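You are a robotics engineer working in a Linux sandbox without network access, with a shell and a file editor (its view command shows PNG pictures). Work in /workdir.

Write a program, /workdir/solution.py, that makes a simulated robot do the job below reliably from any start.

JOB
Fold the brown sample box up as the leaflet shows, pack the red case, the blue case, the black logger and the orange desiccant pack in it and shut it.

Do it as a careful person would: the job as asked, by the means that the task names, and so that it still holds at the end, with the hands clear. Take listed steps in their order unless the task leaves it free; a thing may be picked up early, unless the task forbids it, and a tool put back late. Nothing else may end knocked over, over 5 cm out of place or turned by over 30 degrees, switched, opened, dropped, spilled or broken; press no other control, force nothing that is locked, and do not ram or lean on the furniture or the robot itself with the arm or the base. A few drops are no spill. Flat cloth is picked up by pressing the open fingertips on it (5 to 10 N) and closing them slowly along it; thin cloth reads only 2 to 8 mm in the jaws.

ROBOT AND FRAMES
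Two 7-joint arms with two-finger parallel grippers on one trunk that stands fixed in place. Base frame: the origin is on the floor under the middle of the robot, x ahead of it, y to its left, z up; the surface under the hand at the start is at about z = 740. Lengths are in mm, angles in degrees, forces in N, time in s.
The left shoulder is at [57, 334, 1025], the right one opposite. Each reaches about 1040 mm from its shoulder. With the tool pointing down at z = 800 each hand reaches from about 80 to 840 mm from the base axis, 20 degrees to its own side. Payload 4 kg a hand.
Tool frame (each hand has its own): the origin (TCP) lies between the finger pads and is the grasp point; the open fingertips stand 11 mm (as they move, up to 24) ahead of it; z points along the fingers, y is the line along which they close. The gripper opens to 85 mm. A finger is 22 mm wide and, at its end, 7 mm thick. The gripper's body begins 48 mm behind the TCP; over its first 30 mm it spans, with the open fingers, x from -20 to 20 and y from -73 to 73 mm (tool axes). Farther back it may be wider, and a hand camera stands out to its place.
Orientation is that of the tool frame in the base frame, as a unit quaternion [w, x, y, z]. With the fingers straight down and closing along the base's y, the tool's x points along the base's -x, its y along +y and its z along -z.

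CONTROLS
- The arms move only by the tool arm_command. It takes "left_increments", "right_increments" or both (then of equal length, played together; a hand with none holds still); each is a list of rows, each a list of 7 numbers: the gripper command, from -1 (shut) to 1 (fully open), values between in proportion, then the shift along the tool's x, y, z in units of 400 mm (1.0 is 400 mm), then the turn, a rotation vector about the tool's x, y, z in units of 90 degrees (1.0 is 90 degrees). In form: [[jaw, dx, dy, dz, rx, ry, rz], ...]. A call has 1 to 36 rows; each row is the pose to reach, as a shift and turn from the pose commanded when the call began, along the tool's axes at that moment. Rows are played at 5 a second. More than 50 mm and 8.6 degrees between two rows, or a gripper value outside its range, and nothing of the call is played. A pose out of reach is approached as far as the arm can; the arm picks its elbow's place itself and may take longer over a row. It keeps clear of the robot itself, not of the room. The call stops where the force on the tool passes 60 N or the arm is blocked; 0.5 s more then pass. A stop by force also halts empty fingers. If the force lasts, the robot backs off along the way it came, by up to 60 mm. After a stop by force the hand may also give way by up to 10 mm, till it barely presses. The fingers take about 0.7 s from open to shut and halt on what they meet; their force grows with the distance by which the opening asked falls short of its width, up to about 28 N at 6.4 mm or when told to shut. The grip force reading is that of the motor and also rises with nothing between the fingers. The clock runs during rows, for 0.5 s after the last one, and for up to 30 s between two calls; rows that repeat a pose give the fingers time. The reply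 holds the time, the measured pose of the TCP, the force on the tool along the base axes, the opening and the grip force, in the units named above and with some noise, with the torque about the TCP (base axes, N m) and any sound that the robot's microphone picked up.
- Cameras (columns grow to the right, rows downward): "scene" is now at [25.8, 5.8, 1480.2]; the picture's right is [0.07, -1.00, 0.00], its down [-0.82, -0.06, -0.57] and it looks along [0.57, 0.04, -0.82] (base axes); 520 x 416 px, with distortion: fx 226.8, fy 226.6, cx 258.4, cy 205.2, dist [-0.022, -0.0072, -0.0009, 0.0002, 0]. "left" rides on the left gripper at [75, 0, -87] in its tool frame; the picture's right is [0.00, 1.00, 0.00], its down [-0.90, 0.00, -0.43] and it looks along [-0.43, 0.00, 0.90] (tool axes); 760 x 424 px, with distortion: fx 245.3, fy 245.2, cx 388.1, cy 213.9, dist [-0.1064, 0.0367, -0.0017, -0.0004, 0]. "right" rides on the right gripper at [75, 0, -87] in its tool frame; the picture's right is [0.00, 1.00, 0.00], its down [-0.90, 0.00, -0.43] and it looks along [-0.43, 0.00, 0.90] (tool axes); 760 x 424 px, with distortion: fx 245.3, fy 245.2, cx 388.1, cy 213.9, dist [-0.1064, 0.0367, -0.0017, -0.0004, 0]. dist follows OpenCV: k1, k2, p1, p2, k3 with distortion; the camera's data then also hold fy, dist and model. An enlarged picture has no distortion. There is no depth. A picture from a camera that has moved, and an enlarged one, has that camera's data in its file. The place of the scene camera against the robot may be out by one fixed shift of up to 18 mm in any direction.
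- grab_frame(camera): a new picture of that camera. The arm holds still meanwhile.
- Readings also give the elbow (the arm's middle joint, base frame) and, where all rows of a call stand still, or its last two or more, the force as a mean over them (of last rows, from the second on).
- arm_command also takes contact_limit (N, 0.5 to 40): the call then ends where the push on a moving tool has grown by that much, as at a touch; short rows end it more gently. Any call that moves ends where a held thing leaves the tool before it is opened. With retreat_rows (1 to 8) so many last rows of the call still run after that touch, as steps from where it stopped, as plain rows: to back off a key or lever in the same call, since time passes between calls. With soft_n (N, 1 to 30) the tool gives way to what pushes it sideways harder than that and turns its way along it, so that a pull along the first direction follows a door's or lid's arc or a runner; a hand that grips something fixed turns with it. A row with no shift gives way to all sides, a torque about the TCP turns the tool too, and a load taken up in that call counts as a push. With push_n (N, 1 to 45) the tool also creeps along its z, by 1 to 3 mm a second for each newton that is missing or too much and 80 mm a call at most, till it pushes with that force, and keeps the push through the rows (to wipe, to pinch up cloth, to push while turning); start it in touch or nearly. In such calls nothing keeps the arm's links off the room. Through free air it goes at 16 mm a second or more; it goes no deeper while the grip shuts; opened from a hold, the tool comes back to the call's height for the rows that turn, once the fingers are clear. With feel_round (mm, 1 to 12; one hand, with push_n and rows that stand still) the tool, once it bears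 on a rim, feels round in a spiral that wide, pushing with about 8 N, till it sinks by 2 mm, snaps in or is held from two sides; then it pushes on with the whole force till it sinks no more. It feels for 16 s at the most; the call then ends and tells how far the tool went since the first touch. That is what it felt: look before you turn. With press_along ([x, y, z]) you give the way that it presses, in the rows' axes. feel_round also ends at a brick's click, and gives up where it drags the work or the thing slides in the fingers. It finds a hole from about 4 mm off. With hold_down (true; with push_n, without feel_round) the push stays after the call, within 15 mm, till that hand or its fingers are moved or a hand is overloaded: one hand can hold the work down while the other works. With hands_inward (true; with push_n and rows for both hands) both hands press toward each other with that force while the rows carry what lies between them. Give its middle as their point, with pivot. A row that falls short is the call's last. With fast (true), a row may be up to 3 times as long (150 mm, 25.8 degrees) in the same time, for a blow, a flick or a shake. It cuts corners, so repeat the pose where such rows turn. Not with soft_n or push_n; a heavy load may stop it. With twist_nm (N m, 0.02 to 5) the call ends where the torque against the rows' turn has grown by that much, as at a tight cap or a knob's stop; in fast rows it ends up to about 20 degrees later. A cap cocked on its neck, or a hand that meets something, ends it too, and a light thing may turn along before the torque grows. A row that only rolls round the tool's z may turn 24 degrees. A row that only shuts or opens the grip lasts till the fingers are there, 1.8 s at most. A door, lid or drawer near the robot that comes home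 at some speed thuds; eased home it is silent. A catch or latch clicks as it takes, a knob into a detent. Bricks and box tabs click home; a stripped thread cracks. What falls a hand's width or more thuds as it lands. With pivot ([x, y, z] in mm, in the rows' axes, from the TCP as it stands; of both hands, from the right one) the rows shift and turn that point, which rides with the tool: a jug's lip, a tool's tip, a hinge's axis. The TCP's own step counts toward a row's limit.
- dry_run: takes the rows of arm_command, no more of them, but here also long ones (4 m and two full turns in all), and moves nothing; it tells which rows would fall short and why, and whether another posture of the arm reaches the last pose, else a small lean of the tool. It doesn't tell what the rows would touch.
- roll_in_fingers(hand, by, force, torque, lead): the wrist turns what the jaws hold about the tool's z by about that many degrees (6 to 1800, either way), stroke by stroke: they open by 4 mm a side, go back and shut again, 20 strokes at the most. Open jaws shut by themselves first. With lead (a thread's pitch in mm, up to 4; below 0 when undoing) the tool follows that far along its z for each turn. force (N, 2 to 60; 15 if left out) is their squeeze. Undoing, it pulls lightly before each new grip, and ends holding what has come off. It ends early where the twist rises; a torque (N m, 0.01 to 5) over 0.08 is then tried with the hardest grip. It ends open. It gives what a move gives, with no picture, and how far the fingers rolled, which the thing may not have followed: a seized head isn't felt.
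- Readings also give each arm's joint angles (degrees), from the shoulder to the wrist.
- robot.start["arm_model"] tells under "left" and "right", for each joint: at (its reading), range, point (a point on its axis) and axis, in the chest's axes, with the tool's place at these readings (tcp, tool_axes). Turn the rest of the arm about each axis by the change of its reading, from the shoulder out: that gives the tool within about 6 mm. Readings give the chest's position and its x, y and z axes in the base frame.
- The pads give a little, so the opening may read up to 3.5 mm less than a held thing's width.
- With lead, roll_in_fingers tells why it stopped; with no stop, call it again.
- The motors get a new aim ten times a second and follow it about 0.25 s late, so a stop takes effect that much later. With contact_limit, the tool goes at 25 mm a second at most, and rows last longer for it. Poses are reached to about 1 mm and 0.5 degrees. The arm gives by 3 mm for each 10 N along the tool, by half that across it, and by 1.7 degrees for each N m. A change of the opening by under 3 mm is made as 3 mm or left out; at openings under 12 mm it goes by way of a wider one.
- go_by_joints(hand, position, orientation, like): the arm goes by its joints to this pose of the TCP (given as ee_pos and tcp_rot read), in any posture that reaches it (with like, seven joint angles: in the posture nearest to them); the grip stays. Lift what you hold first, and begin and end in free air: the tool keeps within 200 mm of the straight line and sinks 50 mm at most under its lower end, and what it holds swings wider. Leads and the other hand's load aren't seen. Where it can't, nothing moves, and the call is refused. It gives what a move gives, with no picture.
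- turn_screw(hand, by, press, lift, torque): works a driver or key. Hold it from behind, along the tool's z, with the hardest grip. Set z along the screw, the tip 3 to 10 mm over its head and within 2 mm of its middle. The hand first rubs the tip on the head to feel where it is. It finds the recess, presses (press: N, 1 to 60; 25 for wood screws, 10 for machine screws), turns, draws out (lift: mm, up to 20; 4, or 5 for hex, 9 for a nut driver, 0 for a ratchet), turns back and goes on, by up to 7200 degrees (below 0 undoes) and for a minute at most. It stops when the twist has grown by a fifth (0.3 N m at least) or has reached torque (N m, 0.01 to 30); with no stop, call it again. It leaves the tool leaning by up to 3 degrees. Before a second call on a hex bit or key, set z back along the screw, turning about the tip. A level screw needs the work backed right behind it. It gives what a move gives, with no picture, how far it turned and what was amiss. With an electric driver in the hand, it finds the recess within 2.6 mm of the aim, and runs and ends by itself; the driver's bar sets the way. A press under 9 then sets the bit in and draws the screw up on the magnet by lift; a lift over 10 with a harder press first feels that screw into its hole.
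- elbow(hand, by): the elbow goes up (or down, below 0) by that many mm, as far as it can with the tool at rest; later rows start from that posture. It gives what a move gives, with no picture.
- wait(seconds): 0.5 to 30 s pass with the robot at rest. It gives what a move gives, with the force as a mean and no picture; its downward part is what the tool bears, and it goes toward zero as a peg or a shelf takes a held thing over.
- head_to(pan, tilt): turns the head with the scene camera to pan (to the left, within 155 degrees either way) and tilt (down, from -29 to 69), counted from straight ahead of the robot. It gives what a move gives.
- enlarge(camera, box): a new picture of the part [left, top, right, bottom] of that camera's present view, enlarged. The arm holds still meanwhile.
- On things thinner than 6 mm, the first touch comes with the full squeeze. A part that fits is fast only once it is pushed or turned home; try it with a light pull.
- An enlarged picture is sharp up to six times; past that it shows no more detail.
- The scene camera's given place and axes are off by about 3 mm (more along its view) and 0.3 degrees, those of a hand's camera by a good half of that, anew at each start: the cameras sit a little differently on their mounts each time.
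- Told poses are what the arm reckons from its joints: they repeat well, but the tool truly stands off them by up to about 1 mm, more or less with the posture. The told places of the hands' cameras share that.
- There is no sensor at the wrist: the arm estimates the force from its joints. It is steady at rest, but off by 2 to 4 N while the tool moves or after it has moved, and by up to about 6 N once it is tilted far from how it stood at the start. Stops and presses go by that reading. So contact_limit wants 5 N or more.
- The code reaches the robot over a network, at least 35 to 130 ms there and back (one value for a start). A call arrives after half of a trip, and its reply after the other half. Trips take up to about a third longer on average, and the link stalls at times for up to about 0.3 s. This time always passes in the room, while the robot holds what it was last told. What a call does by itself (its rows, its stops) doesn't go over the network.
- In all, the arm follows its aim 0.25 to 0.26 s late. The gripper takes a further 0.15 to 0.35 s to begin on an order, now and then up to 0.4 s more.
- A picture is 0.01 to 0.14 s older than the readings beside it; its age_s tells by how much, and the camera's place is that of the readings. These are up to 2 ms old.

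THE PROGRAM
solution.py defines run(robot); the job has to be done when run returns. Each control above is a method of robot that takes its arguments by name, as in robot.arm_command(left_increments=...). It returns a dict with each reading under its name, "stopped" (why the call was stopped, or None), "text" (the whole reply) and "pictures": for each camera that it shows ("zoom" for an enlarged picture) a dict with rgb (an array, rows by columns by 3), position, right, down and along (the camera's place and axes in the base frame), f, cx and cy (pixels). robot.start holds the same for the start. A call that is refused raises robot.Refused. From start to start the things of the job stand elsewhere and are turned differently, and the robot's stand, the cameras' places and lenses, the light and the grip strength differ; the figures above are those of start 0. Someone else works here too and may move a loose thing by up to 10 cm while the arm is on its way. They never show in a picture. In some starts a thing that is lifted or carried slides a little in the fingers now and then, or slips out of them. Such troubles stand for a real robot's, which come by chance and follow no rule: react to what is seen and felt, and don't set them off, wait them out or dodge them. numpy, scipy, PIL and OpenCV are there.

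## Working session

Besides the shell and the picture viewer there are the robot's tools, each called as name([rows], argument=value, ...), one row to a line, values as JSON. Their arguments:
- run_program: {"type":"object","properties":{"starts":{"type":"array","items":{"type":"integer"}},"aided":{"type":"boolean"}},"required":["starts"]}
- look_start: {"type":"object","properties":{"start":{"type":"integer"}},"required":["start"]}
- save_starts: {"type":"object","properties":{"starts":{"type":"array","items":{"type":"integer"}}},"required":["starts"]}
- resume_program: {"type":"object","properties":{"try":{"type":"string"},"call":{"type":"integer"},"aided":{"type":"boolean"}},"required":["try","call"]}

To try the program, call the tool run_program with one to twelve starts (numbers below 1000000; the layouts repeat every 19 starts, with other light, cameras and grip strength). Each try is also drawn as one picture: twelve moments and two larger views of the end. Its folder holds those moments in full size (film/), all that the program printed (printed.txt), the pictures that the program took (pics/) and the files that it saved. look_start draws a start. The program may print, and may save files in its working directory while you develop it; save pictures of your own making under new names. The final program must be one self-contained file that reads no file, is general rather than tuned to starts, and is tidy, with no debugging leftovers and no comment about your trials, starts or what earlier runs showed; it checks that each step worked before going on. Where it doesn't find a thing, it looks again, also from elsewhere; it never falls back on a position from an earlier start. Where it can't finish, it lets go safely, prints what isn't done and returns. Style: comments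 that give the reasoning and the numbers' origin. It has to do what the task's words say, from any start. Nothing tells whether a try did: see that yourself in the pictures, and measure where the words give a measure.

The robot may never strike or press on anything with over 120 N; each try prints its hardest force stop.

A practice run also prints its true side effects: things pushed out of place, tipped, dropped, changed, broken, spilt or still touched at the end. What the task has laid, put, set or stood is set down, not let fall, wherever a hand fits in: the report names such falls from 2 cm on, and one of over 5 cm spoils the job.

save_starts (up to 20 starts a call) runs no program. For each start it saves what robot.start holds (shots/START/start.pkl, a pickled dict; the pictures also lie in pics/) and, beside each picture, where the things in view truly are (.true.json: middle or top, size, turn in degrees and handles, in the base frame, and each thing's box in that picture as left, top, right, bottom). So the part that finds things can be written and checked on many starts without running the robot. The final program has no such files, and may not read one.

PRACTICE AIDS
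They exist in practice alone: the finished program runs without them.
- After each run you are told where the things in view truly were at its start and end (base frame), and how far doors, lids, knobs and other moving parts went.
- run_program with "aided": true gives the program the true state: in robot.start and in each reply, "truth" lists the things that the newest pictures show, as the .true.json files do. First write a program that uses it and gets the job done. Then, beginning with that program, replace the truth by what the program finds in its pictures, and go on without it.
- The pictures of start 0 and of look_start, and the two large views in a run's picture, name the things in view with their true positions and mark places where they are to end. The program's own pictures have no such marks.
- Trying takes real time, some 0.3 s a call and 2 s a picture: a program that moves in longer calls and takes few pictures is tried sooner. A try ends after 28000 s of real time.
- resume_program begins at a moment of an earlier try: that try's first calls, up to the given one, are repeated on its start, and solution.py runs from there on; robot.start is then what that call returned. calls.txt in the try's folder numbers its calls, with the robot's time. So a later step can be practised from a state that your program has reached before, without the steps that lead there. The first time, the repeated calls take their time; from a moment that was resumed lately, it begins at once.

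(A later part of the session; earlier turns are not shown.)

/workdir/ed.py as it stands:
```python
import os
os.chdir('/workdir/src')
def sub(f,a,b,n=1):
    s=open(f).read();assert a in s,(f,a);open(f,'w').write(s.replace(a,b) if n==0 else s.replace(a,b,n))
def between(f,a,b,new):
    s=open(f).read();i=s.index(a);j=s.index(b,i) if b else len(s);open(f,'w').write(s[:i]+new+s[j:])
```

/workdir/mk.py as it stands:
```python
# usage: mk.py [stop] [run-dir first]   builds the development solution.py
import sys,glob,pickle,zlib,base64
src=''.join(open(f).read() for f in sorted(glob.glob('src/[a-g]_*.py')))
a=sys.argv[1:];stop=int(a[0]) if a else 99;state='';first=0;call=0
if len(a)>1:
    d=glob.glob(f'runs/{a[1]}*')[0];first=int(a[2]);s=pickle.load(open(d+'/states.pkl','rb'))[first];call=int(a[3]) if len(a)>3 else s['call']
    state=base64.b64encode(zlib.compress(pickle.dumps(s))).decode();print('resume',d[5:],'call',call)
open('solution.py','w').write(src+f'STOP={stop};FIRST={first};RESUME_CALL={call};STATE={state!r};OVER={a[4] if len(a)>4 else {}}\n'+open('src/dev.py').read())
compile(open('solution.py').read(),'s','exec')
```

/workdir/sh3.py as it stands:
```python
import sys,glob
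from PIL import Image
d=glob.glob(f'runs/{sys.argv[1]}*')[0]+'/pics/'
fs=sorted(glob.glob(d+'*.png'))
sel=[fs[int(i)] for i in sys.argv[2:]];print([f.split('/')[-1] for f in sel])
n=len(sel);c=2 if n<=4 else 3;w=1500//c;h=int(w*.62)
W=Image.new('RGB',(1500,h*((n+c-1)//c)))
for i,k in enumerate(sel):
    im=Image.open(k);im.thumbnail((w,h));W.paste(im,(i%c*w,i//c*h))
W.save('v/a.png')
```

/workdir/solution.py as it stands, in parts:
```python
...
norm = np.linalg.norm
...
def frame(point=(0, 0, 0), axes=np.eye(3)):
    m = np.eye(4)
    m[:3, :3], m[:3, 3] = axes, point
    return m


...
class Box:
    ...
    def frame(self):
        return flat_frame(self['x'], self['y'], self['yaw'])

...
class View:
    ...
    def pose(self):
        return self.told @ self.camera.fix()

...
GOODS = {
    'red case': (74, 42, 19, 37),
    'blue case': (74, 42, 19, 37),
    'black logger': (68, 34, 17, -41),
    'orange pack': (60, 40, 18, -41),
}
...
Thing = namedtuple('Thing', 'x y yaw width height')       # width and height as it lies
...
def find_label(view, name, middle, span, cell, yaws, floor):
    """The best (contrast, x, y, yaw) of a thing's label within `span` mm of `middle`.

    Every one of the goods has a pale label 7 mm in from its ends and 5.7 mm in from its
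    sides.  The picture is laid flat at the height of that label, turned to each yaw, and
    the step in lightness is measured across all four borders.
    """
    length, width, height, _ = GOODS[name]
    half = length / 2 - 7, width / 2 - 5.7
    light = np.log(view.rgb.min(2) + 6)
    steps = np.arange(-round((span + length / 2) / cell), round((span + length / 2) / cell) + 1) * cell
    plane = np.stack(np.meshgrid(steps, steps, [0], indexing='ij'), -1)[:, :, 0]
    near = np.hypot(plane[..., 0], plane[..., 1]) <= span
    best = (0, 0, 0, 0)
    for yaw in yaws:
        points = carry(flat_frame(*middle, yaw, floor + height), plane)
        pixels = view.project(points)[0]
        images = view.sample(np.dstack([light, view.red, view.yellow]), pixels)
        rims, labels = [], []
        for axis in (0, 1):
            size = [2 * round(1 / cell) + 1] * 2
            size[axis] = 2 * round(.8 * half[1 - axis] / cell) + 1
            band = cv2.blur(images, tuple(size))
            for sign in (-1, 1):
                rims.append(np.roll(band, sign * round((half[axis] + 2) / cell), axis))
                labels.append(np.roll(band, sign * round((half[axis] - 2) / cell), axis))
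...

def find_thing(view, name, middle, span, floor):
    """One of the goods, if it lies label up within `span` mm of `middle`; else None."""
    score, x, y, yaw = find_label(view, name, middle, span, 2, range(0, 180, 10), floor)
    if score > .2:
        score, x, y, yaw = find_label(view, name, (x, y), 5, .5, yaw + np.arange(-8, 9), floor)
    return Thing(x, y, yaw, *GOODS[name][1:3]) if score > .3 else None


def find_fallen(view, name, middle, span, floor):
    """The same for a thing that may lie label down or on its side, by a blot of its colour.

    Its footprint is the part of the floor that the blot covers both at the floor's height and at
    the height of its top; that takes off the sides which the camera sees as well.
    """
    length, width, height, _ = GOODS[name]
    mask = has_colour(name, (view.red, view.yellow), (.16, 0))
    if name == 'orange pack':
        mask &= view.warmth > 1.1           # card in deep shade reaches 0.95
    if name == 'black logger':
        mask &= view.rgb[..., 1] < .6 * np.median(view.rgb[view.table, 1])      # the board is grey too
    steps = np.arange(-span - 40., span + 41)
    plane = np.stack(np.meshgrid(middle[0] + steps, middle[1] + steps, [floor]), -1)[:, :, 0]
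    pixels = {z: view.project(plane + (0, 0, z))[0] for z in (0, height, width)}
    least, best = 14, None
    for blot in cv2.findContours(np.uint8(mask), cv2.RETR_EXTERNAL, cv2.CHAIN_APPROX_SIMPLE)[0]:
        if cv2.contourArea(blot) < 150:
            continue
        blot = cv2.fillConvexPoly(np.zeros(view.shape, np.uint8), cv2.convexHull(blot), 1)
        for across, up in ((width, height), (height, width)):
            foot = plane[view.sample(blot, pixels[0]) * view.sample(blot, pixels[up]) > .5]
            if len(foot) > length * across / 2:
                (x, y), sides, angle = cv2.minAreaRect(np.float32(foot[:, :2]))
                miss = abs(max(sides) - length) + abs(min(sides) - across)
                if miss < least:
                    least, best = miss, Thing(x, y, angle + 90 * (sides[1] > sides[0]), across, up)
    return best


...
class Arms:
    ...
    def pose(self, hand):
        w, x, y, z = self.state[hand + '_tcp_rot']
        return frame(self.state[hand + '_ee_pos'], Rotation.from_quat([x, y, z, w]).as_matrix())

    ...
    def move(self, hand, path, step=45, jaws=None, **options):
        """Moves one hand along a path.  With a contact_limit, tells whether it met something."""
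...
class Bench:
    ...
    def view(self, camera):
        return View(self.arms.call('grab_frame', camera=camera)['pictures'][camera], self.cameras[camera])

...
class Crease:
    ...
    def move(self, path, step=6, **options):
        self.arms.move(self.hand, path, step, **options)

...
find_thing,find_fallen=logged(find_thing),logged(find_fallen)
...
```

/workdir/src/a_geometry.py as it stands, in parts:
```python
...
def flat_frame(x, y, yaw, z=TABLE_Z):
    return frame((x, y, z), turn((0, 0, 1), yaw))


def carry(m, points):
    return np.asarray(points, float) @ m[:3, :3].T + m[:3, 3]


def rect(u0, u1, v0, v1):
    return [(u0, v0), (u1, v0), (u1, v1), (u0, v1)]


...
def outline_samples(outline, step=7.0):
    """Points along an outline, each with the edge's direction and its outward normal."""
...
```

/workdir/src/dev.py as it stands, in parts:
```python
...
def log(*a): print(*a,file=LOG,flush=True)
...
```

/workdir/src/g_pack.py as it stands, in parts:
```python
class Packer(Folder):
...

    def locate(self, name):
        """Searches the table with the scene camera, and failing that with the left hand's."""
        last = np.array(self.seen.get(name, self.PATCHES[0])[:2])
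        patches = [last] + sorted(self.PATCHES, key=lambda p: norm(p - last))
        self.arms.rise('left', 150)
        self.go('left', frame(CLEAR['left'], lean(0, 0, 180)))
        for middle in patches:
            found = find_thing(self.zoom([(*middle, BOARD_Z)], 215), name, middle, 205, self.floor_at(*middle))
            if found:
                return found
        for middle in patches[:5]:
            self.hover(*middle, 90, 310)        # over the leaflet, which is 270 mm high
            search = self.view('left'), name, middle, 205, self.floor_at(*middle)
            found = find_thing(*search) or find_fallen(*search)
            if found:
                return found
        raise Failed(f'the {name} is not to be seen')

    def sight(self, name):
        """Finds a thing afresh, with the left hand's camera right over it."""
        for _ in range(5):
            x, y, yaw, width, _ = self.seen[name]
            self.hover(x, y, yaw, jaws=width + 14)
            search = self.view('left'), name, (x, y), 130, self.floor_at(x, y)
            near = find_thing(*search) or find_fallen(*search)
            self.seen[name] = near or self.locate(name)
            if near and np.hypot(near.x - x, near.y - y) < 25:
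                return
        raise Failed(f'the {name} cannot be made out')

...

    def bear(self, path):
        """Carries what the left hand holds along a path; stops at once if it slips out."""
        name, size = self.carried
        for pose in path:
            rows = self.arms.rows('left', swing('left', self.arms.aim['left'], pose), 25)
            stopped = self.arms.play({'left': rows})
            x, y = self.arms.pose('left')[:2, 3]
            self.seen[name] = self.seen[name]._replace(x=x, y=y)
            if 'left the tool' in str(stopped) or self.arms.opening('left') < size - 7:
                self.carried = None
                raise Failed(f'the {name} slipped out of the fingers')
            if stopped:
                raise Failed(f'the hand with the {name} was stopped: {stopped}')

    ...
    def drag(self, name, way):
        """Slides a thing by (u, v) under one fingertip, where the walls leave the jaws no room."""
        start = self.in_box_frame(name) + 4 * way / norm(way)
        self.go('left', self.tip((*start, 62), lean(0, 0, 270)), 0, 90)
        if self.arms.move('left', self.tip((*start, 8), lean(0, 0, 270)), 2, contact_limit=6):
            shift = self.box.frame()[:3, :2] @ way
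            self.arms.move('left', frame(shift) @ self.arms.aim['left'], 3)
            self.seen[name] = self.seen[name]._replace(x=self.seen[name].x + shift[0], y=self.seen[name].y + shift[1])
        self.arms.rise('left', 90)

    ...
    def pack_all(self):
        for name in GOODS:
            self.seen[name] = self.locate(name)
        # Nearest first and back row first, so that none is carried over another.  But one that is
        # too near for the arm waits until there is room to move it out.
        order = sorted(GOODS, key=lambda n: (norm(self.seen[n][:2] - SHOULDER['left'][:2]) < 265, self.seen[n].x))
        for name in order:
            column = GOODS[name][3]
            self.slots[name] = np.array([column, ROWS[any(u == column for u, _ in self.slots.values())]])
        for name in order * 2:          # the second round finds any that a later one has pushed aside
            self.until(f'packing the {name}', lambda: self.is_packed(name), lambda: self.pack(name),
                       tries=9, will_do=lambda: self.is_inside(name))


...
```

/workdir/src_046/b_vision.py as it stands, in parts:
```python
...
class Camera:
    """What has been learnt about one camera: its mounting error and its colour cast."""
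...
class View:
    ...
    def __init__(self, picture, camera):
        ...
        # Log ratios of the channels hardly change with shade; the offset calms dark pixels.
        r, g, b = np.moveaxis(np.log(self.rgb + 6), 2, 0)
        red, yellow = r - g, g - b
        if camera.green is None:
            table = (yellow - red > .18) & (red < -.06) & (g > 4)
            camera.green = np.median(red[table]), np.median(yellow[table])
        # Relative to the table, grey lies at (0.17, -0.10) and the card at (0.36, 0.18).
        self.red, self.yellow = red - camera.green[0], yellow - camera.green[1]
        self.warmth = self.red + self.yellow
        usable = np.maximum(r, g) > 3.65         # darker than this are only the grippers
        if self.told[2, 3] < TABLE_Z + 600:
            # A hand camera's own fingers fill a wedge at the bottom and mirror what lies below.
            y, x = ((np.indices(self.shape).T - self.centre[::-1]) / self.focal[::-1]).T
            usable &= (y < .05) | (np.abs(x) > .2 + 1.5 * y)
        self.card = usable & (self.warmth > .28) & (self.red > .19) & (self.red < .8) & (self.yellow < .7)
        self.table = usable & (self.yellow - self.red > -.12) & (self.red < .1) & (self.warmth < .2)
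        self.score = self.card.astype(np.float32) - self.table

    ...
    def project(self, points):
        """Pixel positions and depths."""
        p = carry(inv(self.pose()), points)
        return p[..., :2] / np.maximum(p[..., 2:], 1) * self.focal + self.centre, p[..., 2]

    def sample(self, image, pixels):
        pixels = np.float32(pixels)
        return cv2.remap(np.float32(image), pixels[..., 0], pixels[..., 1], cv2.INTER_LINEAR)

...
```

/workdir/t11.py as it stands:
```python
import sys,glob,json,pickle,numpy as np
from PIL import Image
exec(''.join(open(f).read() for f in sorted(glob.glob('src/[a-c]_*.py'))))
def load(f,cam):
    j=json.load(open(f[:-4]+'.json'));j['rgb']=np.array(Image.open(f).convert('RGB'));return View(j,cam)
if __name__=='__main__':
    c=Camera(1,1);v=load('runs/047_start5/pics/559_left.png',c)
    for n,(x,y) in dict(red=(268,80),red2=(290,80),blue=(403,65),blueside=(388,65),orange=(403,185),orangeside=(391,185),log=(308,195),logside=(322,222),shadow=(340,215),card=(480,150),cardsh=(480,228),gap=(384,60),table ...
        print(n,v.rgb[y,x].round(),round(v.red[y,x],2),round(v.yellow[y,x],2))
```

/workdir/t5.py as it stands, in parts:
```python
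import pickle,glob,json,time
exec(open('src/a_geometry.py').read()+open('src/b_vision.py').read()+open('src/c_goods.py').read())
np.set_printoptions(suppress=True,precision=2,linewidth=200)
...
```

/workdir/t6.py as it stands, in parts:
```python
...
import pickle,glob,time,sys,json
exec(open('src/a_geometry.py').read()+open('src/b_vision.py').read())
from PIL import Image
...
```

resume_program(try="045_start5", call=415, aided=true)

```text
start 5: the program ran to its end; ended at 1080 s after 221 calls; force stops 0; side effects: blue case was let fall 3 cm into its place; picture: runs/048_start5/film.png
truly, at the start (base frame, mm): brown sample box middle [533.0, -80.0, 741.0], turned 157.0 degrees; red case middle [508.0, 195.0, 755.0], turned -79.0 degrees; brown sample box inside top [532.0, -81.0, 743.0], turned 157.0 degrees; blue case middle [579.0, 205.0, 755.0], turned -86.0 degrees; black logger middle [650.0, 215.0, 754.0], turned -80.0 degrees; orange desiccant pack middle [721.0, 226.0, 755.0], turned -84.0 degrees; brown sample box back wall middle [491.0, -177.0, 741.0], turned to -0.0 degrees (shut 90.0, open 0.0); brown sample box left back ear middle [598.0, -222.0, 741.0], turned to 0.0 degrees (shut 90.0, open 0.0); brown sample box left side middle [639.0, -125.0, 741.0], turned to 0.0 degrees (shut 90.0, open 0.0); brown sample box lid middle [452.0, -270.0, 741.0], turned to -0.0 degrees (shut 90.0, open 0.0); brown sample box right back ear middle [385.0, -131.0, 741.0], turned to 0.0 degrees (shut 90.0, open 0.0); brown sample box right side middle [426.0, -34.0, 741.0], turned to 0.0 degrees (shut 90.0, open 0.0); brown sample box left lid wing middle [547.0, -314.0, 741.0], turned to 0.0 degrees (shut 90.0, open 0.0); manifold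 y valve middle [682.0, 479.0, 785.0], turned 90.0 degrees; brown sample box front wall middle [574.0, 17.0, 741.0], turned to -0.0 degrees (shut 90.0, open 0.0); brown sample box right lid wing middle [353.0, -231.0, 741.0], turned to 0.0 degrees (shut 90.0, open 0.0)
truly, at the end (base frame, mm): brown sample box middle [469.0, -89.0, 741.0], turned -178.0 degrees; red case middle [509.0, -118.0, 764.0], turned -178.0 degrees; brown sample box inside top [469.0, -91.0, 743.0], turned -178.0 degrees; blue case middle [507.0, -34.0, 764.0], turned -172.0 degrees; black logger middle [650.0, 215.0, 754.0], turned -80.0 degrees; orange desiccant pack middle [721.0, 226.0, 755.0], turned -84.0 degrees; brown sample box lid flap middle [478.0, -342.0, 867.0], turned to 52.5 degrees (shut 90.0, open 0.0); brown sample box wall top middle [466.0, -10.0, 789.0], turned to 92.8 degrees (shut 90.0, open 0.0); brown sample box inner wall middle [466.0, -14.0, 766.0], turned to 86.3 degrees (shut 90.0, open 0.0); brown sample box front wall middle [466.0, -7.0, 766.0], turned to 89.4 degrees (shut 90.0, open 0.0); brown sample box left side middle [561.0, -86.0, 766.0], turned to 89.5 degrees (shut 90.0, open 0.0); brown sample box lid middle [476.0, -277.0, 806.0], turned to 3.9 degrees (shut 90.0, open 0.0); brown sample box right lid wing middle [391.0, -272.0, 823.0], turned to 96.9 degrees (shut 90.0, open 0.0); brown sample box left lid wing middle [561.0, -266.0, 824.0], turned to 92.5 degrees (shut 90.0, open 0.0); brown sample box left back ear middle [537.0, -167.0, 766.0], turned to 85.5 degrees (shut 90.0, open 0.0); brown sample box right side middle [377.0, -92.0, 766.0], turned to 89.6 degrees (shut 90.0, open 0.0)
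truly, parts that move: brown sample box back wall turns from 90 (shut) to 0 (open) degrees: -0 at the start, -0 to 29 on the way, 29 at the end; brown sample box left back ear turns from 90 (shut) to 0 (open) degrees: 0 at the start, 0 to 85.5 on the way, 85.5 at the end; brown sample box left side turns from 90 (shut) to 0 (open) degrees: 0 at the start, 0 to 89.5 on the way, 89.5 at the end; brown sample box lid turns from 90 (shut) to 0 (open) degrees: -0 at the start, -0 to 3.9 on the way, 3.9 at the end; brown sample box right back ear turns from 90 (shut) to 0 (open) degrees: 0 at the start, 0 to 84.1 on the way, 84.1 at the end; brown sample box right side turns from 90 (shut) to 0 (open) degrees: 0 at the start, 0 to 89.6 on the way, 89.6 at the end; brown sample box left lid wing turns from 90 (shut) to 0 (open) degrees: 0 at the start, 0 to 92.6 on the way, 92.5 at the end; brown sample box front wall turns from 90 (shut) to 0 (open) degrees: -0 at the start, -0 to 89.4 on the way, 89.4 at the end
packing the red case: test drop
packing the blue case: test drop
FAILED 17 pack the goods packing the blue case did not work 636
```

```bash
cd /workdir && sed -E 's/\[ +/[/g; s/ +/ /g; s/\|.*//' runs/048_start5/log.txt | cut -c1-150 | grep -E "FIND|drag|MOVED|take:" | sed -n '4,36p'
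```

```text
420 FIND thing red case [510.8 197.1 102. 42. 19. ] true [508.0, 195.0, 755.0] -79.0 tilt 0
422 FIND thing blue case None true [579.0, 205.0, 755.0] -86.0 tilt 0
423 FIND thing blue case None true [579.0, 205.0, 755.0] -86.0 tilt 0
424 FIND thing blue case None true [579.0, 205.0, 755.0] -86.0 tilt 0
425 FIND thing blue case [582.5 207.5 95. 42. 19. ] true [579.0, 205.0, 755.0] -86.0 tilt 0
427 FIND thing black logger None true [650.0, 215.0, 754.0] -80.0 tilt 0
428 FIND thing black logger None true [650.0, 215.0, 754.0] -80.0 tilt 0
429 FIND thing black logger None true [650.0, 215.0, 754.0] -80.0 tilt 0
430 FIND thing black logger None true [650.0, 215.0, 754.0] -80.0 tilt 0
431 FIND thing black logger [654.6 218.2 101. 34. 17. ] true [650.0, 215.0, 754.0] -80.0 tilt 0
433 FIND thing orange pack None true [721.0, 226.0, 755.0] -84.0 tilt 0
434 FIND thing orange pack None true [721.0, 226.0, 755.0] -84.0 tilt 0
435 FIND thing orange pack None true [721.0, 226.0, 755.0] -84.0 tilt 0
436 FIND thing orange pack None true [721.0, 226.0, 755.0] -84.0 tilt 0
437 FIND thing orange pack None true [721.0, 226.0, 755.0] -84.0 tilt 0
438 FIND thing orange pack [726.7 229.4 97. 40. 18. ] true [721.0, 226.0, 755.0] -84.0 tilt 0
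441 FIND thing red case [507.5 195.5 101. 42. 19. ] true [508.0, 195.0, 755.0] -79.0 tilt 0
442 go:774<take:1384 L[49.2 281.8 37.2] e[0.2 -0.3 -0. ] F[1.3 0.7 3.3] w56 
443 take:1385<put_in:1636 L[50. 282. 6.7] e[1. -0.1 -0.5] F[-0.8 0.6 2.6] w56 
444 take:1389<put_in:1636 L[50. 281.8 7.9] e[1. -0.3 0.7] F[-0.1 0.9 3.6] w42 
459 FIND thing red case None true [479.0, 25.0, 761.0] -168.0 tilt 90
459 FIND fallen red case [479.5 22.8 13.4 19. 42. ] true [479.0, 25.0, 761.0] -168.0 tilt 90
462 FIND thing red case None true [479.0, 25.0, 761.0] -168.0 tilt 90
462 FIND fallen red case [477.9 23.7 12.1 19. 42. ] true [479.0, 25.0, 761.0] -168.0 tilt 90
463 go:774<drag:1438 L[13.2 116. 62.2] e[0.4 0.5 0.2] F[-0.4 -1.1 0.6] w0 
464 drag:1439<pack:1484 L[13.7 115.4 42.2] e[0.9 -0.1 0. ] F[0.7 0.5 1.9] w0 
 MOVED 465 red case [480.0, 24.0, 761.0] -168.0 -> [480.0, 28.0, 761.0] -168.0 90
465 drag:1441<pack:1484 L[13.1 151. 41.9] e[0.3 0.5 -0.3] F[0.3 0.2 3.6] w0 
466 drag:1443<pack:1484 L[13.8 150.6 66.2] e[0.9 0.2 0.2] F[1.7 0.2 2.2] w0 
470 FIND thing red case None true [480.0, 28.0, 761.0] -168.0 tilt 90
470 FIND fallen red case [478.7 26.6 13. 19. 42. ] true [480.0, 28.0, 761.0] -168.0 tilt 90
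473 FIND thing red case None true [480.0, 28.0, 761.0] -168.0 tilt 90
473 FIND fallen red case [478.2 28.1 11.9 19. 42. ] true [480.0, 28.0, 761.0] -168.0 tilt 90
```

```bash
cd /workdir && python3 - <<'E'
from ed import *
sub('g_pack.py','''            shift = self.box.frame()[:3, :2] @ way
            self.arms.move('left', frame(shift) @ self.arms.aim['left'], 3)
            self.seen[name] = self.seen[name]._replace(x=self.seen[name].x + shift[0], y=self.seen[name].y + shift[1])
''','''            pressed = frame((0, 0, -4)) @ self.arms.aim['left']        # about 10 N
            self.arms.move('left', [pressed, frame(self.box.frame()[:3, :2] @ way) @ pressed], 3)
            self.follow(name)
''')
sub('g_pack.py','''            x, y = self.arms.pose('left')[:2, 3]
            self.seen[name] = self.seen[name]._replace(x=x, y=y)
''','''            self.follow(name)
''')
sub('g_pack.py','''    def bear(self, path):''','''    def follow(self, name):
        """A thing that the left hand has moved is next looked for under that hand."""
        x, y = self.arms.pose('left')[:2, 3]
        self.seen[name] = self.seen[name]._replace(x=x, y=y)

    def bear(self, path):''')
sub('g_pack.py','''    def locate(self, name):
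        """Searches the table with the scene camera, and failing that with the left hand's."""
        last = np.array(self.seen.get(name, self.PATCHES[0])[:2])
        patches = [last] + sorted(self.PATCHES, key=lambda p: norm(p - last))
''','''    def locate(self, name, near):
        """Searches the table, from `near` outward: with the scene camera, then with the left hand's."""
        patches = [near] + sorted(self.PATCHES, key=lambda p: norm(np.subtract(p, near)))
''')
sub('g_pack.py',"near or self.locate(name)","near or self.locate(name, (x, y))")
sub('g_pack.py','''        for name in GOODS:
            self.seen[name] = self.locate(name)
''','''        near = self.PATCHES[0]
        for name in GOODS:
            self.seen[name] = self.locate(name, near)
            near = self.seen[name][:2]
''')
E
python3 mk.py 99 045_start5 17 && cat drop.txt >> solution.py && echo "DROPSPIN=8;DROP={'red case':86,'blue case':70,'black logger':104,'orange pack':52}" >> solution.py
```

```text
resume 045_start5 call 415
```

resume_program(try="045_start5", call=415, aided=true)

```text
start 5: the program ran to its end; ended at 964 s after 146 calls; force stops 0; side effects: bx blue was dropped, not set down; blue case was let fall 5 cm into its place; black logger was let fall 4 cm into its place; picture: runs/049_start5/film.png
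truly, at the start (base frame, mm): brown sample box middle [533.0, -80.0, 741.0], turned 157.0 degrees; red case middle [508.0, 195.0, 755.0], turned -79.0 degrees; brown sample box inside top [532.0, -81.0, 743.0], turned 157.0 degrees; blue case middle [579.0, 205.0, 755.0], turned -86.0 degrees; black logger middle [650.0, 215.0, 754.0], turned -80.0 degrees; orange desiccant pack middle [721.0, 226.0, 755.0], turned -84.0 degrees; brown sample box back wall middle [491.0, -177.0, 741.0], turned to -0.0 degrees (shut 90.0, open 0.0); brown sample box left back ear middle [598.0, -222.0, 741.0], turned to 0.0 degrees (shut 90.0, open 0.0); brown sample box left side middle [639.0, -125.0, 741.0], turned to 0.0 degrees (shut 90.0, open 0.0); brown sample box lid middle [452.0, -270.0, 741.0], turned to -0.0 degrees (shut 90.0, open 0.0); brown sample box right back ear middle [385.0, -131.0, 741.0], turned to 0.0 degrees (shut 90.0, open 0.0); brown sample box right side middle [426.0, -34.0, 741.0], turned to 0.0 degrees (shut 90.0, open 0.0); brown sample box left lid wing middle [547.0, -314.0, 741.0], turned to 0.0 degrees (shut 90.0, open 0.0); manifold y valve middle [682.0, 479.0, 785.0], turned 90.0 degrees; brown sample box front wall middle [574.0, 17.0, 741.0], turned to -0.0 degrees (shut 90.0, open 0.0); brown sample box right lid wing middle [353.0, -231.0, 741.0], turned to 0.0 degrees (shut 90.0, open 0.0)
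truly, at the end (base frame, mm): brown sample box middle [469.0, -89.0, 741.0], turned -178.0 degrees; red case middle [507.0, -118.0, 752.0], turned -178.0 degrees; brown sample box inside top [469.0, -91.0, 743.0], turned -178.0 degrees; blue case middle [508.0, -60.0, 764.0], turned -160.0 degrees; black logger middle [383.0, 27.0, 757.0], turned -145.0 degrees; orange desiccant pack middle [721.0, 226.0, 755.0], turned -84.0 degrees; brown sample box lid flap middle [478.0, -343.0, 867.0], turned to 52.5 degrees (shut 90.0, open 0.0); brown sample box lid middle [476.0, -277.0, 806.0], turned to 3.9 degrees (shut 90.0, open 0.0); brown sample box left lid wing middle [562.0, -266.0, 824.0], turned to 92.6 degrees (shut 90.0, open 0.0); brown sample box right lid wing middle [391.0, -273.0, 823.0], turned to 96.9 degrees (shut 90.0, open 0.0); brown sample box back wall middle [473.0, -192.0, 753.0], turned to 29.0 degrees (shut 90.0, open 0.0); brown sample box left back ear middle [537.0, -167.0, 766.0], turned to 85.5 degrees (shut 90.0, open 0.0); brown sample box right back ear middle [407.0, -172.0, 766.0], turned to 84.1 degrees (shut 90.0, open 0.0); brown sample box left side middle [561.0, -86.0, 766.0], turned to 89.5 degrees (shut 90.0, open 0.0); brown sample box right side middle [377.0, -92.0, 766.0], turned to 89.6 degrees (shut 90.0, open 0.0); brown sample box wall top middle [466.0, -11.0, 789.0], turned to 92.8 degrees (shut 90.0, open 0.0)
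truly, parts that move: brown sample box back wall turns from 90 (shut) to 0 (open) degrees: -0 at the start, -0 to 29 on the way, 29 at the end; brown sample box left back ear turns from 90 (shut) to 0 (open) degrees: 0 at the start, 0 to 85.5 on the way, 85.5 at the end; brown sample box left side turns from 90 (shut) to 0 (open) degrees: 0 at the start, 0 to 89.5 on the way, 89.5 at the end; brown sample box lid turns from 90 (shut) to 0 (open) degrees: -0 at the start, -0 to 3.9 on the way, 3.9 at the end; brown sample box right back ear turns from 90 (shut) to 0 (open) degrees: 0 at the start, 0 to 84.1 on the way, 84.1 at the end; brown sample box right side turns from 90 (shut) to 0 (open) degrees: 0 at the start, 0 to 89.6 on the way, 89.6 at the end; brown sample box left lid wing turns from 90 (shut) to 0 (open) degrees: 0 at the start, 0 to 92.6 on the way, 92.6 at the end; brown sample box front wall turns from 90 (shut) to 0 (open) degrees: -0 at the start, -0 to 89.4 on the way, 89.4 at the end
packing the red case: test drop
packing the blue case: test drop
packing the black logger: test drop
FAILED 17 pack the goods the black logger cannot be made out 561
```

```bash
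cd /workdir && sed -E 's/\[ +/[/g; s/ +/ /g; s/\|.*//' runs/049_start5/log.txt | cut -c1-130 | grep -E "FIND|drag:1[0-9]+<pack|MOVED" | grep -v "None" | sed -n '5,40p'; python3 sh3.py 049 -2 -1
```

```text
426 FIND thing red case [507.5 195.5 101. 42. 19. ] true [508.0, 195.0, 755.0] -79.0 tilt 0
444 FIND fallen red case [458. 41. 28.6 42. 19. ] true [458.0, 41.0, 749.0] -151.0 tilt 180
447 FIND fallen red case [457.9 40.9 29.1 42. 19. ] true [458.0, 41.0, 749.0] -151.0 tilt 180
 MOVED 448 red case [458.0, 41.0, 749.0] -151.0 -> [532.0, 41.0, 749.0] -148.0 180
449 drag:1442<pack:1487 L[-5.5 133.7 8. ] e[1. 0.2 0. ] F[1.5 -0.2 1.4] w0 
450 drag:1446<pack:1487 L[-5.8 133.4 66.2] e[0.7 -0.1 0.2] F[0.6 0.4 1. ] w0 
454 FIND fallen red case [532.2 42.2 32.2 42. 19. ] true [532.0, 41.0, 749.0] -148.0 tilt 180
457 FIND fallen red case [531.6 41.6 33.7 42. 19. ] true [532.0, 41.0, 749.0] -148.0 tilt 180
459 drag:1442<pack:1487 L[68. 130.9 19.2] e[0.8 -0.4 0. ] F[0.1 0.7 2.4] w0 
 MOVED 460 red case [532.0, 41.0, 749.0] -148.0 -> [531.0, 74.0, 749.0] -148.0 180
460 drag:1444<pack:1487 L[68.6 163.6 19.3] e[1.3 -2.6 4.1] F[1.8 -1.3 8.9] w0 
 MOVED 461 red case [531.0, 74.0, 749.0] -148.0 -> [530.0, 77.0, 749.0] -148.0 180
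461 drag:1446<pack:1487 L[67.5 166.8 65.9] e[0.4 0.4 -0.1] F[0.1 0.3 2.2] w0 
466 FIND fallen red case [530.2 76.8 32. 42. 19. ] true [530.0, 77.0, 749.0] -148.0 tilt 180
482 FIND fallen red case [507.7 -115.8 2.2 42. 19. ] true [507.0, -118.0, 752.0] -178.0 tilt 180
485 FIND thing blue case [579.2 205.6 94. 42. 19. ] true [579.0, 205.0, 755.0] -86.0 tilt 0
504 FIND fallen blue case [506.2 -42.6 19.7 19. 42. ] true [505.0, -43.0, 764.0] -160.0 tilt 90
507 FIND fallen blue case [502.9 -42.4 20.9 19. 42. ] true [505.0, -43.0, 764.0] -160.0 tilt 90
509 drag:1442<pack:1485 L[35.4 40.9 45.2] e[-0.1 0.4 0. ] F[1. 0.9 4.1] w0 
 MOVED 510 blue case [505.0, -43.0, 764.0] -160.0 -> [508.0, -60.0, 764.0] -160.0 90
510 drag:1444<pack:1485 L[37.8 23.5 45.4] e[0.4 0.5 4.2] F[1.1 3.1 7.3] w0 
511 drag:1446<pack:1485 L[36.7 23.8 65.6] e[-0.6 0.8 -0.4] F[0.9 1. 1.9] w0 
515 FIND fallen blue case [506. -59.4 21. 19. 42. ] true [508.0, -60.0, 764.0] -160.0 tilt 90
518 FIND thing black logger [650.4 216.5 100. 34. 17. ] true [650.0, 215.0, 754.0] -80.0 tilt 0
538 FIND thing black logger [371.5 125.6 28. 34. 17. ] true [383.0, 27.0, 757.0] -145.0 tilt 90
541 FIND thing black logger [488.6 170.1 98. 34. 17. ] true [383.0, 27.0, 757.0] -145.0 tilt 90
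546 FIND thing black logger [285.5 157.2 -1. 34. 17. ] true [383.0, 27.0, 757.0] -145.0 tilt 90
549 FIND thing black logger [188.6 82.6 5. 34. 17. ] true [383.0, 27.0, 757.0] -145.0 tilt 90
561 FIND thing black logger [655.3 -533.4 128. 34. 17. ] true [383.0, 27.0, 757.0] -145.0 tilt 90
['614_zoom.png', '615_zoom.png']
```

View /workdir/v/a.png

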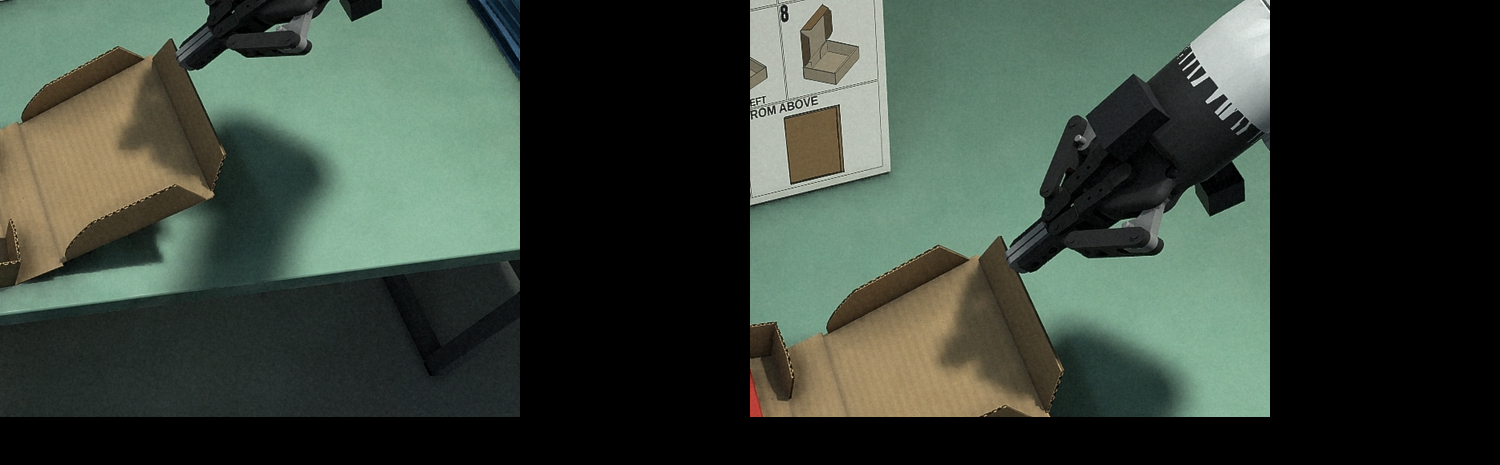

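```bash
cd /workdir && cat > t12.py <<'E'
from t11 import *
import re
from multiprocessing import Pool
def one(run):
    L=[l for l in open(run+'/log.txt') if (' FIND ' in l and 'true' in l) or 'MOVED' in l]
    T={}
    for l in L:
        m=re.search(r'FIND (?:thing |fallen )?(\w+ \w+) .* true \[(.*?)\] (\S+)',l) or re.search(r'MOVED \d+ (\w+ \w+) .*-> \[(.*?)\] (\S+)',l)
        if m: T.setdefault(m[1],set()).add((*eval(m[2]),float(m[3])))
    out=[]
    for kind in('left','zoom'):
        P=sorted(glob.glob(run+f'/pics/*_{kind}.png'));c=Camera(1,1);load(P[0] if kind=='left' else (glob.glob(run+'/pics/*_scene.png')+P)[0],c)
        for f in P[-(9 if '046' in run else 16):]:
            v=load(f,c);m=v.pose();mid=(m[:3,3]+m[:3,2]*(746-m[2,3])/m[2,2])[:2]
            for n in GOODS:
                s,x,y,yaw=find_label(v,n,mid,130 if kind=='left' else 205,2,range(0,180,10),744)
                if s>.2:
                    s2,x,y,yaw=find_label(v,n,(x,y),5,.5,yaw+np.arange(-8,9),744)
                    e=min([np.hypot(t[0]-x,t[1]-y) for t in T.get(n,[])]+[999])
                    l,w,h,_=GOODS[n];F=flat_frame(x,y,yaw,744+h)
                    def ring(d):
                        p=outline_samples(rect(-l/2-d,l/2+d,-w/2-d,w/2+d),2)[:,:2];return v.sample(np.log(v.rgb.min(2)+6),v.project(carry(F,np.c_[p,0*p[:,0]]))[0][None])[0]
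                    rim,lab,o=ring(-3),ring(-9),ring(9)
                    out.append((kind,n,e<14,s2,np.percentile(lab,20)-np.percentile(rim,80),np.median(o)-np.median(rim),f))
    return out
R=sum(Pool(6).map(one,sorted(glob.glob('runs/046_*'))+glob.glob('runs/049*')),[])
for k in('left','zoom'):
  for n in GOODS:
    for ok in(True,False):
        a=np.array([r[3:6] for r in R if r[:3]==(k,n,ok)])
        if len(a): print(k,n,ok,len(a),'score',np.percentile(a[:,0],[0,10,50,100]).round(2),'sep',np.percentile(a[:,1],[0,10,50,90,100]).round(2),'out',np.percentile(a[:,2],[0,10,50,100]).round(2))
E
time python3 t12.py
```

```text
left red case True 51 score [0.21 0.5  0.78 1.05] sep [-0.2   0.48  0.82  1.    1.15] out [-0.1   0.08  0.23  0.51]
left red case False 2 score [0.25 0.25 0.26 0.28] sep [-0.29 -0.28 -0.24 -0.2  -0.19] out [-0.2  -0.19 -0.18 -0.16]
left blue case True 57 score [0.49 0.64 0.87 1.22] sep [0.31 0.59 0.76 0.99 1.21] out [-0.73  0.07  0.26  0.53]
left black logger True 56 score [0.29 0.58 0.76 1.02] sep [-0.67  0.36  0.54  0.81  0.89] out [-0.06  0.27  0.41  0.63]
left black logger False 25 score [0.   0.19 0.25 0.41] sep [-1.34 -1.05 -0.37 -0.1  -0.04] out [-1.38 -0.76  0.01  0.45]
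left orange pack True 47 score [0.23 0.45 0.88 1.32] sep [-0.79  0.11  0.88  1.25  1.39] out [0.05 0.2  0.4  0.81]
left orange pack False 4 score [0.22 0.24 0.28 0.7 ] sep [-0.55 -0.52 -0.32  0.37  0.61] out [-0.04  0.01  0.31  0.8 ]
zoom red case True 33 score [0.91 0.95 1.08 1.64] sep [1.09 1.17 1.24 1.39 1.39] out [0.27 0.35 0.43 0.65]
zoom red case False 10 score [0.25 0.26 0.32 1.05] sep [-3.81 -1.08 -0.34  1.19  1.2 ] out [-3.68 -0.55  0.09  0.43]
zoom blue case True 44 score [0.5  0.72 1.04 1.29] sep [-4.38  0.36  1.17  1.29  1.41] out [-0.13  0.05  0.33  0.72]
zoom blue case False 7 score [0.2  0.2  0.28 1.11] sep [-0.96 -0.52 -0.2   1.17  1.17] out [-0.    0.05  0.12  0.87]
zoom black logger True 34 score [0.46 0.84 0.88 1.08] sep [-4.02  0.61  0.8   0.94  0.98] out [-0.45  0.09  0.31  0.8 ]
zoom black logger False 66 score [0.2  0.23 0.36 0.95] sep [-4.85 -4.46 -1.   -0.03  0.92] out [-3.75 -0.57  0.    1.53]
zoom orange pack True 15 score [0.49 0.78 0.79 0.98] sep [0.59 0.86 0.89 1.06 1.06] out [0.18 0.25 0.32 0.42]
zoom orange pack False 6 score [0.25 0.25 0.69 0.7 ] sep [-4.37 -4.34 -4.25 -0.64 -0.35] out [-0.52 -0.2   0.51  0.58]
real	2m26.411s
user	4m22.856s
sys	0m2.518s
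```

```bash
cd /workdir && python3 - <<'E'
from ed import *
between('c_goods.py','def find_thing','def find_fallen','''def find_thing(view, name, middle, span, floor):
    """One of the goods, if it lies label up within `span` mm of `middle`; else None."""
    length, width, height, _ = GOODS[name]
    score, x, y, yaw = find_label(view, name, middle, span, 2, range(0, 180, 10), floor)
    if score < .2:
        return None
    score, x, y, yaw = find_label(view, name, (x, y), 5, .5, yaw + np.arange(-8, 9), floor)

    def lightness(inset):
        ring = outline_samples(rect(inset - length / 2, length / 2 - inset, inset - width / 2, width / 2 - inset), 2)
        points = carry(flat_frame(x, y, yaw, floor + height), ring[None, :, :3] * (1, 1, 0))
        return view.sample(view.light, view.project(points)[0])

    # A label is paler than its rim all the way round; parts of the grippers are so only in places.
    if score > .3 and np.percentile(lightness(9), 20) > np.percentile(lightness(3), 80) + .15:
        return Thing(x, y, yaw, width, height)
    return None


''')
sub('c_goods.py',"    light = np.log(view.rgb.min(2) + 6)\n","")
sub('c_goods.py',"np.dstack([light,","np.dstack([view.light,")
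sub('b_vision.py',"        self.warmth = self.red + self.yellow\n","        self.warmth = self.red + self.yellow\n        self.light = np.minimum(np.minimum(r, g), b)        # high only where a thing is pale\n")
E
python3 mk.py 99 045_start5 17 && cat drop.txt >> solution.py && echo "DROPSPIN=8;DROP={'red case':58,'blue case':78,'black logger':104,'orange pack':52}" >> solution.py
```

```text
resume 045_start5 call 415
```

resume_program(try="045_start5", call=415, aided=true)

```text
start 5: the program ran to its end; ended at 888 s after 97 calls; force stops 0; side effects: none; picture: runs/050_start5/film.png
truly, at the start (base frame, mm): brown sample box middle [533.0, -80.0, 741.0], turned 157.0 degrees; red case middle [508.0, 195.0, 755.0], turned -79.0 degrees; brown sample box inside top [532.0, -81.0, 743.0], turned 157.0 degrees; blue case middle [579.0, 205.0, 755.0], turned -86.0 degrees; black logger middle [650.0, 215.0, 754.0], turned -80.0 degrees; orange desiccant pack middle [721.0, 226.0, 755.0], turned -84.0 degrees; brown sample box back wall middle [491.0, -177.0, 741.0], turned to -0.0 degrees (shut 90.0, open 0.0); brown sample box left back ear middle [598.0, -222.0, 741.0], turned to 0.0 degrees (shut 90.0, open 0.0); brown sample box left side middle [639.0, -125.0, 741.0], turned to 0.0 degrees (shut 90.0, open 0.0); brown sample box lid middle [452.0, -270.0, 741.0], turned to -0.0 degrees (shut 90.0, open 0.0); brown sample box right back ear middle [385.0, -131.0, 741.0], turned to 0.0 degrees (shut 90.0, open 0.0); brown sample box right side middle [426.0, -34.0, 741.0], turned to 0.0 degrees (shut 90.0, open 0.0); brown sample box left lid wing middle [547.0, -314.0, 741.0], turned to 0.0 degrees (shut 90.0, open 0.0);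 manifold y valve middle [682.0, 479.0, 785.0], turned 90.0 degrees; brown sample box front wall middle [574.0, 17.0, 741.0], turned to -0.0 degrees (shut 90.0, open 0.0); brown sample box right lid wing middle [353.0, -231.0, 741.0], turned to 0.0 degrees (shut 90.0, open 0.0)
truly, at the end (base frame, mm): brown sample box middle [469.0, -89.0, 741.0], turned -178.0 degrees; red case middle [510.0, -118.0, 764.0], turned 179.0 degrees; brown sample box inside top [469.0, -91.0, 743.0], turned -178.0 degrees; blue case middle [503.0, -9.0, 800.0], turned -169.0 degrees; black logger middle [650.0, 215.0, 754.0], turned -80.0 degrees; orange desiccant pack middle [721.0, 226.0, 755.0], turned -84.0 degrees; brown sample box lid flap middle [478.0, -343.0, 867.0], turned to 52.5 degrees (shut 90.0, open 0.0); brown sample box lid middle [476.0, -277.0, 806.0], turned to 3.8 degrees (shut 90.0, open 0.0); brown sample box left lid wing middle [561.0, -267.0, 824.0], turned to 92.6 degrees (shut 90.0, open 0.0); brown sample box right lid wing middle [391.0, -273.0, 823.0], turned to 96.9 degrees (shut 90.0, open 0.0); brown sample box back wall middle [473.0, -192.0, 753.0], turned to 29.0 degrees (shut 90.0, open 0.0); brown sample box left back ear middle [537.0, -167.0, 766.0], turned to 85.5 degrees (shut 90.0, open 0.0); brown sample box right back ear middle [407.0, -172.0, 766.0], turned to 84.1 degrees (shut 90.0, open 0.0); brown sample box left side middle [561.0, -86.0, 766.0], turned to 89.5 degrees (shut 90.0, open 0.0); brown sample box right side middle [377.0, -92.0, 766.0], turned to 89.6 degrees (shut 90.0, open 0.0); brown sample box wall top middle [466.0, -11.0, 789.0], turned to 92.8 degrees (shut 90.0, open 0.0)
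truly, parts that move: brown sample box back wall turns from 90 (shut) to 0 (open) degrees: -0 at the start, -0 to 29 on the way, 29 at the end; brown sample box left back ear turns from 90 (shut) to 0 (open) degrees: 0 at the start, 0 to 85.5 on the way, 85.5 at the end; brown sample box left side turns from 90 (shut) to 0 (open) degrees: 0 at the start, 0 to 89.5 on the way, 89.5 at the end; brown sample box lid turns from 90 (shut) to 0 (open) degrees: -0 at the start, -0 to 3.8 on the way, 3.8 at the end; brown sample box right back ear turns from 90 (shut) to 0 (open) degrees: 0 at the start, 0 to 84.1 on the way, 84.1 at the end; brown sample box right side turns from 90 (shut) to 0 (open) degrees: 0 at the start, 0 to 89.6 on the way, 89.6 at the end; brown sample box left lid wing turns from 90 (shut) to 0 (open) degrees: 0 at the start, 0 to 92.6 on the way, 92.6 at the end; brown sample box front wall turns from 90 (shut) to 0 (open) degrees: -0 at the start, -0 to 89.4 on the way, 89.4 at the end
packing the red case: test drop
packing the blue case: test drop
FAILED 17 pack the goods the blue case cannot be made out 512
```

```bash
cd /workdir && python3 mk.py 99 045_start5 17 && cat drop.txt >> solution.py && echo "DROPSPIN=8;DROP={'red case':58,'blue case':66,'black logger':104,'orange pack':52}" >> solution.py
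```

```text
resume 045_start5 call 415
```

resume_program(try="045_start5", call=415, aided=true)

```text
start 5: the program crashed; ended at 998 s after 176 calls; force stops 0; side effects: blue case was let fall 4 cm into its place; orange desiccant pack was let fall 3 cm into its place; picture: runs/051_start5/film.png
truly, at the start (base frame, mm): brown sample box middle [533.0, -80.0, 741.0], turned 157.0 degrees; red case middle [508.0, 195.0, 755.0], turned -79.0 degrees; brown sample box inside top [532.0, -81.0, 743.0], turned 157.0 degrees; blue case middle [579.0, 205.0, 755.0], turned -86.0 degrees; black logger middle [650.0, 215.0, 754.0], turned -80.0 degrees; orange desiccant pack middle [721.0, 226.0, 755.0], turned -84.0 degrees; brown sample box back wall middle [491.0, -177.0, 741.0], turned to -0.0 degrees (shut 90.0, open 0.0); brown sample box left back ear middle [598.0, -222.0, 741.0], turned to 0.0 degrees (shut 90.0, open 0.0); brown sample box left side middle [639.0, -125.0, 741.0], turned to 0.0 degrees (shut 90.0, open 0.0); brown sample box lid middle [452.0, -270.0, 741.0], turned to -0.0 degrees (shut 90.0, open 0.0); brown sample box right back ear middle [385.0, -131.0, 741.0], turned to 0.0 degrees (shut 90.0, open 0.0); brown sample box right side middle [426.0, -34.0, 741.0], turned to 0.0 degrees (shut 90.0, open 0.0); brown sample box left lid wing middle [547.0, -314.0, 741.0], turned to 0.0 degrees (shut 90.0, open 0.0); manifold y valve middle [682.0, 479.0, 785.0], turned 90.0 degrees; brown sample box front wall middle [574.0, 17.0, 741.0], turned to -0.0 degrees (shut 90.0, open 0.0); brown sample box right lid wing middle [353.0, -231.0, 741.0], turned to 0.0 degrees (shut 90.0, open 0.0)
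truly, at the end (base frame, mm): brown sample box middle [469.0, -89.0, 741.0], turned -178.0 degrees; red case middle [511.0, -117.0, 764.0], turned -168.0 degrees; brown sample box inside top [469.0, -91.0, 743.0], turned -178.0 degrees; blue case middle [506.0, -59.0, 764.0], turned -163.0 degrees; black logger middle [429.0, -121.0, 751.0], turned -178.0 degrees; orange desiccant pack middle [433.0, -48.0, 763.0], turned -176.0 degrees; brown sample box lid flap middle [478.0, -343.0, 867.0], turned to 52.5 degrees (shut 90.0, open 0.0); brown sample box wall top middle [466.0, -11.0, 789.0], turned to 92.8 degrees (shut 90.0, open 0.0); brown sample box right front ear middle [404.0, -13.0, 766.0], turned to 89.6 degrees (shut 90.0, open 0.0); brown sample box inner wall middle [466.0, -15.0, 766.0], turned to 86.3 degrees (shut 90.0, open 0.0); brown sample box front wall middle [466.0, -7.0, 766.0], turned to 89.4 degrees (shut 90.0, open 0.0); brown sample box right side middle [377.0, -92.0, 766.0], turned to 89.6 degrees (shut 90.0, open 0.0); brown sample box lid middle [476.0, -277.0, 806.0], turned to 3.8 degrees (shut 90.0, open 0.0); brown sample box left lid wing middle [561.0, -267.0, 824.0], turned to 92.5 degrees (shut 90.0, open 0.0); brown sample box right lid wing middle [391.0, -273.0, 823.0], turned to 96.9 degrees (shut 90.0, open 0.0); brown sample box right back ear middle [407.0, -172.0, 766.0], turned to 84.1 degrees (shut 90.0, open 0.0)
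truly, parts that move: brown sample box back wall turns from 90 (shut) to 0 (open) degrees: -0 at the start, -0 to 29 on the way, 29 at the end; brown sample box left back ear turns from 90 (shut) to 0 (open) degrees: 0 at the start, 0 to 85.5 on the way, 85.5 at the end; brown sample box left side turns from 90 (shut) to 0 (open) degrees: 0 at the start, 0 to 89.5 on the way, 89.5 at the end; brown sample box lid turns from 90 (shut) to 0 (open) degrees: -0 at the start, -0 to 3.8 on the way, 3.8 at the end; brown sample box right back ear turns from 90 (shut) to 0 (open) degrees: 0 at the start, 0 to 84.1 on the way, 84.1 at the end; brown sample box right side turns from 90 (shut) to 0 (open) degrees: 0 at the start, 0 to 89.6 on the way, 89.6 at the end; brown sample box left lid wing turns from 90 (shut) to 0 (open) degrees: 0 at the start, 0 to 92.6 on the way, 92.5 at the end; brown sample box front wall turns from 90 (shut) to 0 (open) degrees: -0 at the start, -0 to 89.4 on the way, 89.4 at the end
packing the red case: test drop
packing the blue case: test drop
packing the black logger: the jaws missed the black logger
packing the black logger: the black logger slipped out of the fingers
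packing the orange pack: test drop
Traceback (most recent call last):
  File "solution.py", line 1640, in run
    S[i]=state(j);pickle.dump(S,open('states.pkl','wb'))
                  ~~~~~~~~~~~^^^^^^^^^^^^^^^^^^^^^^^^^^^
_pickle.PicklingError: Can't pickle <class '<run_path>.Thing'>: import of module '<run_path>' failed
```

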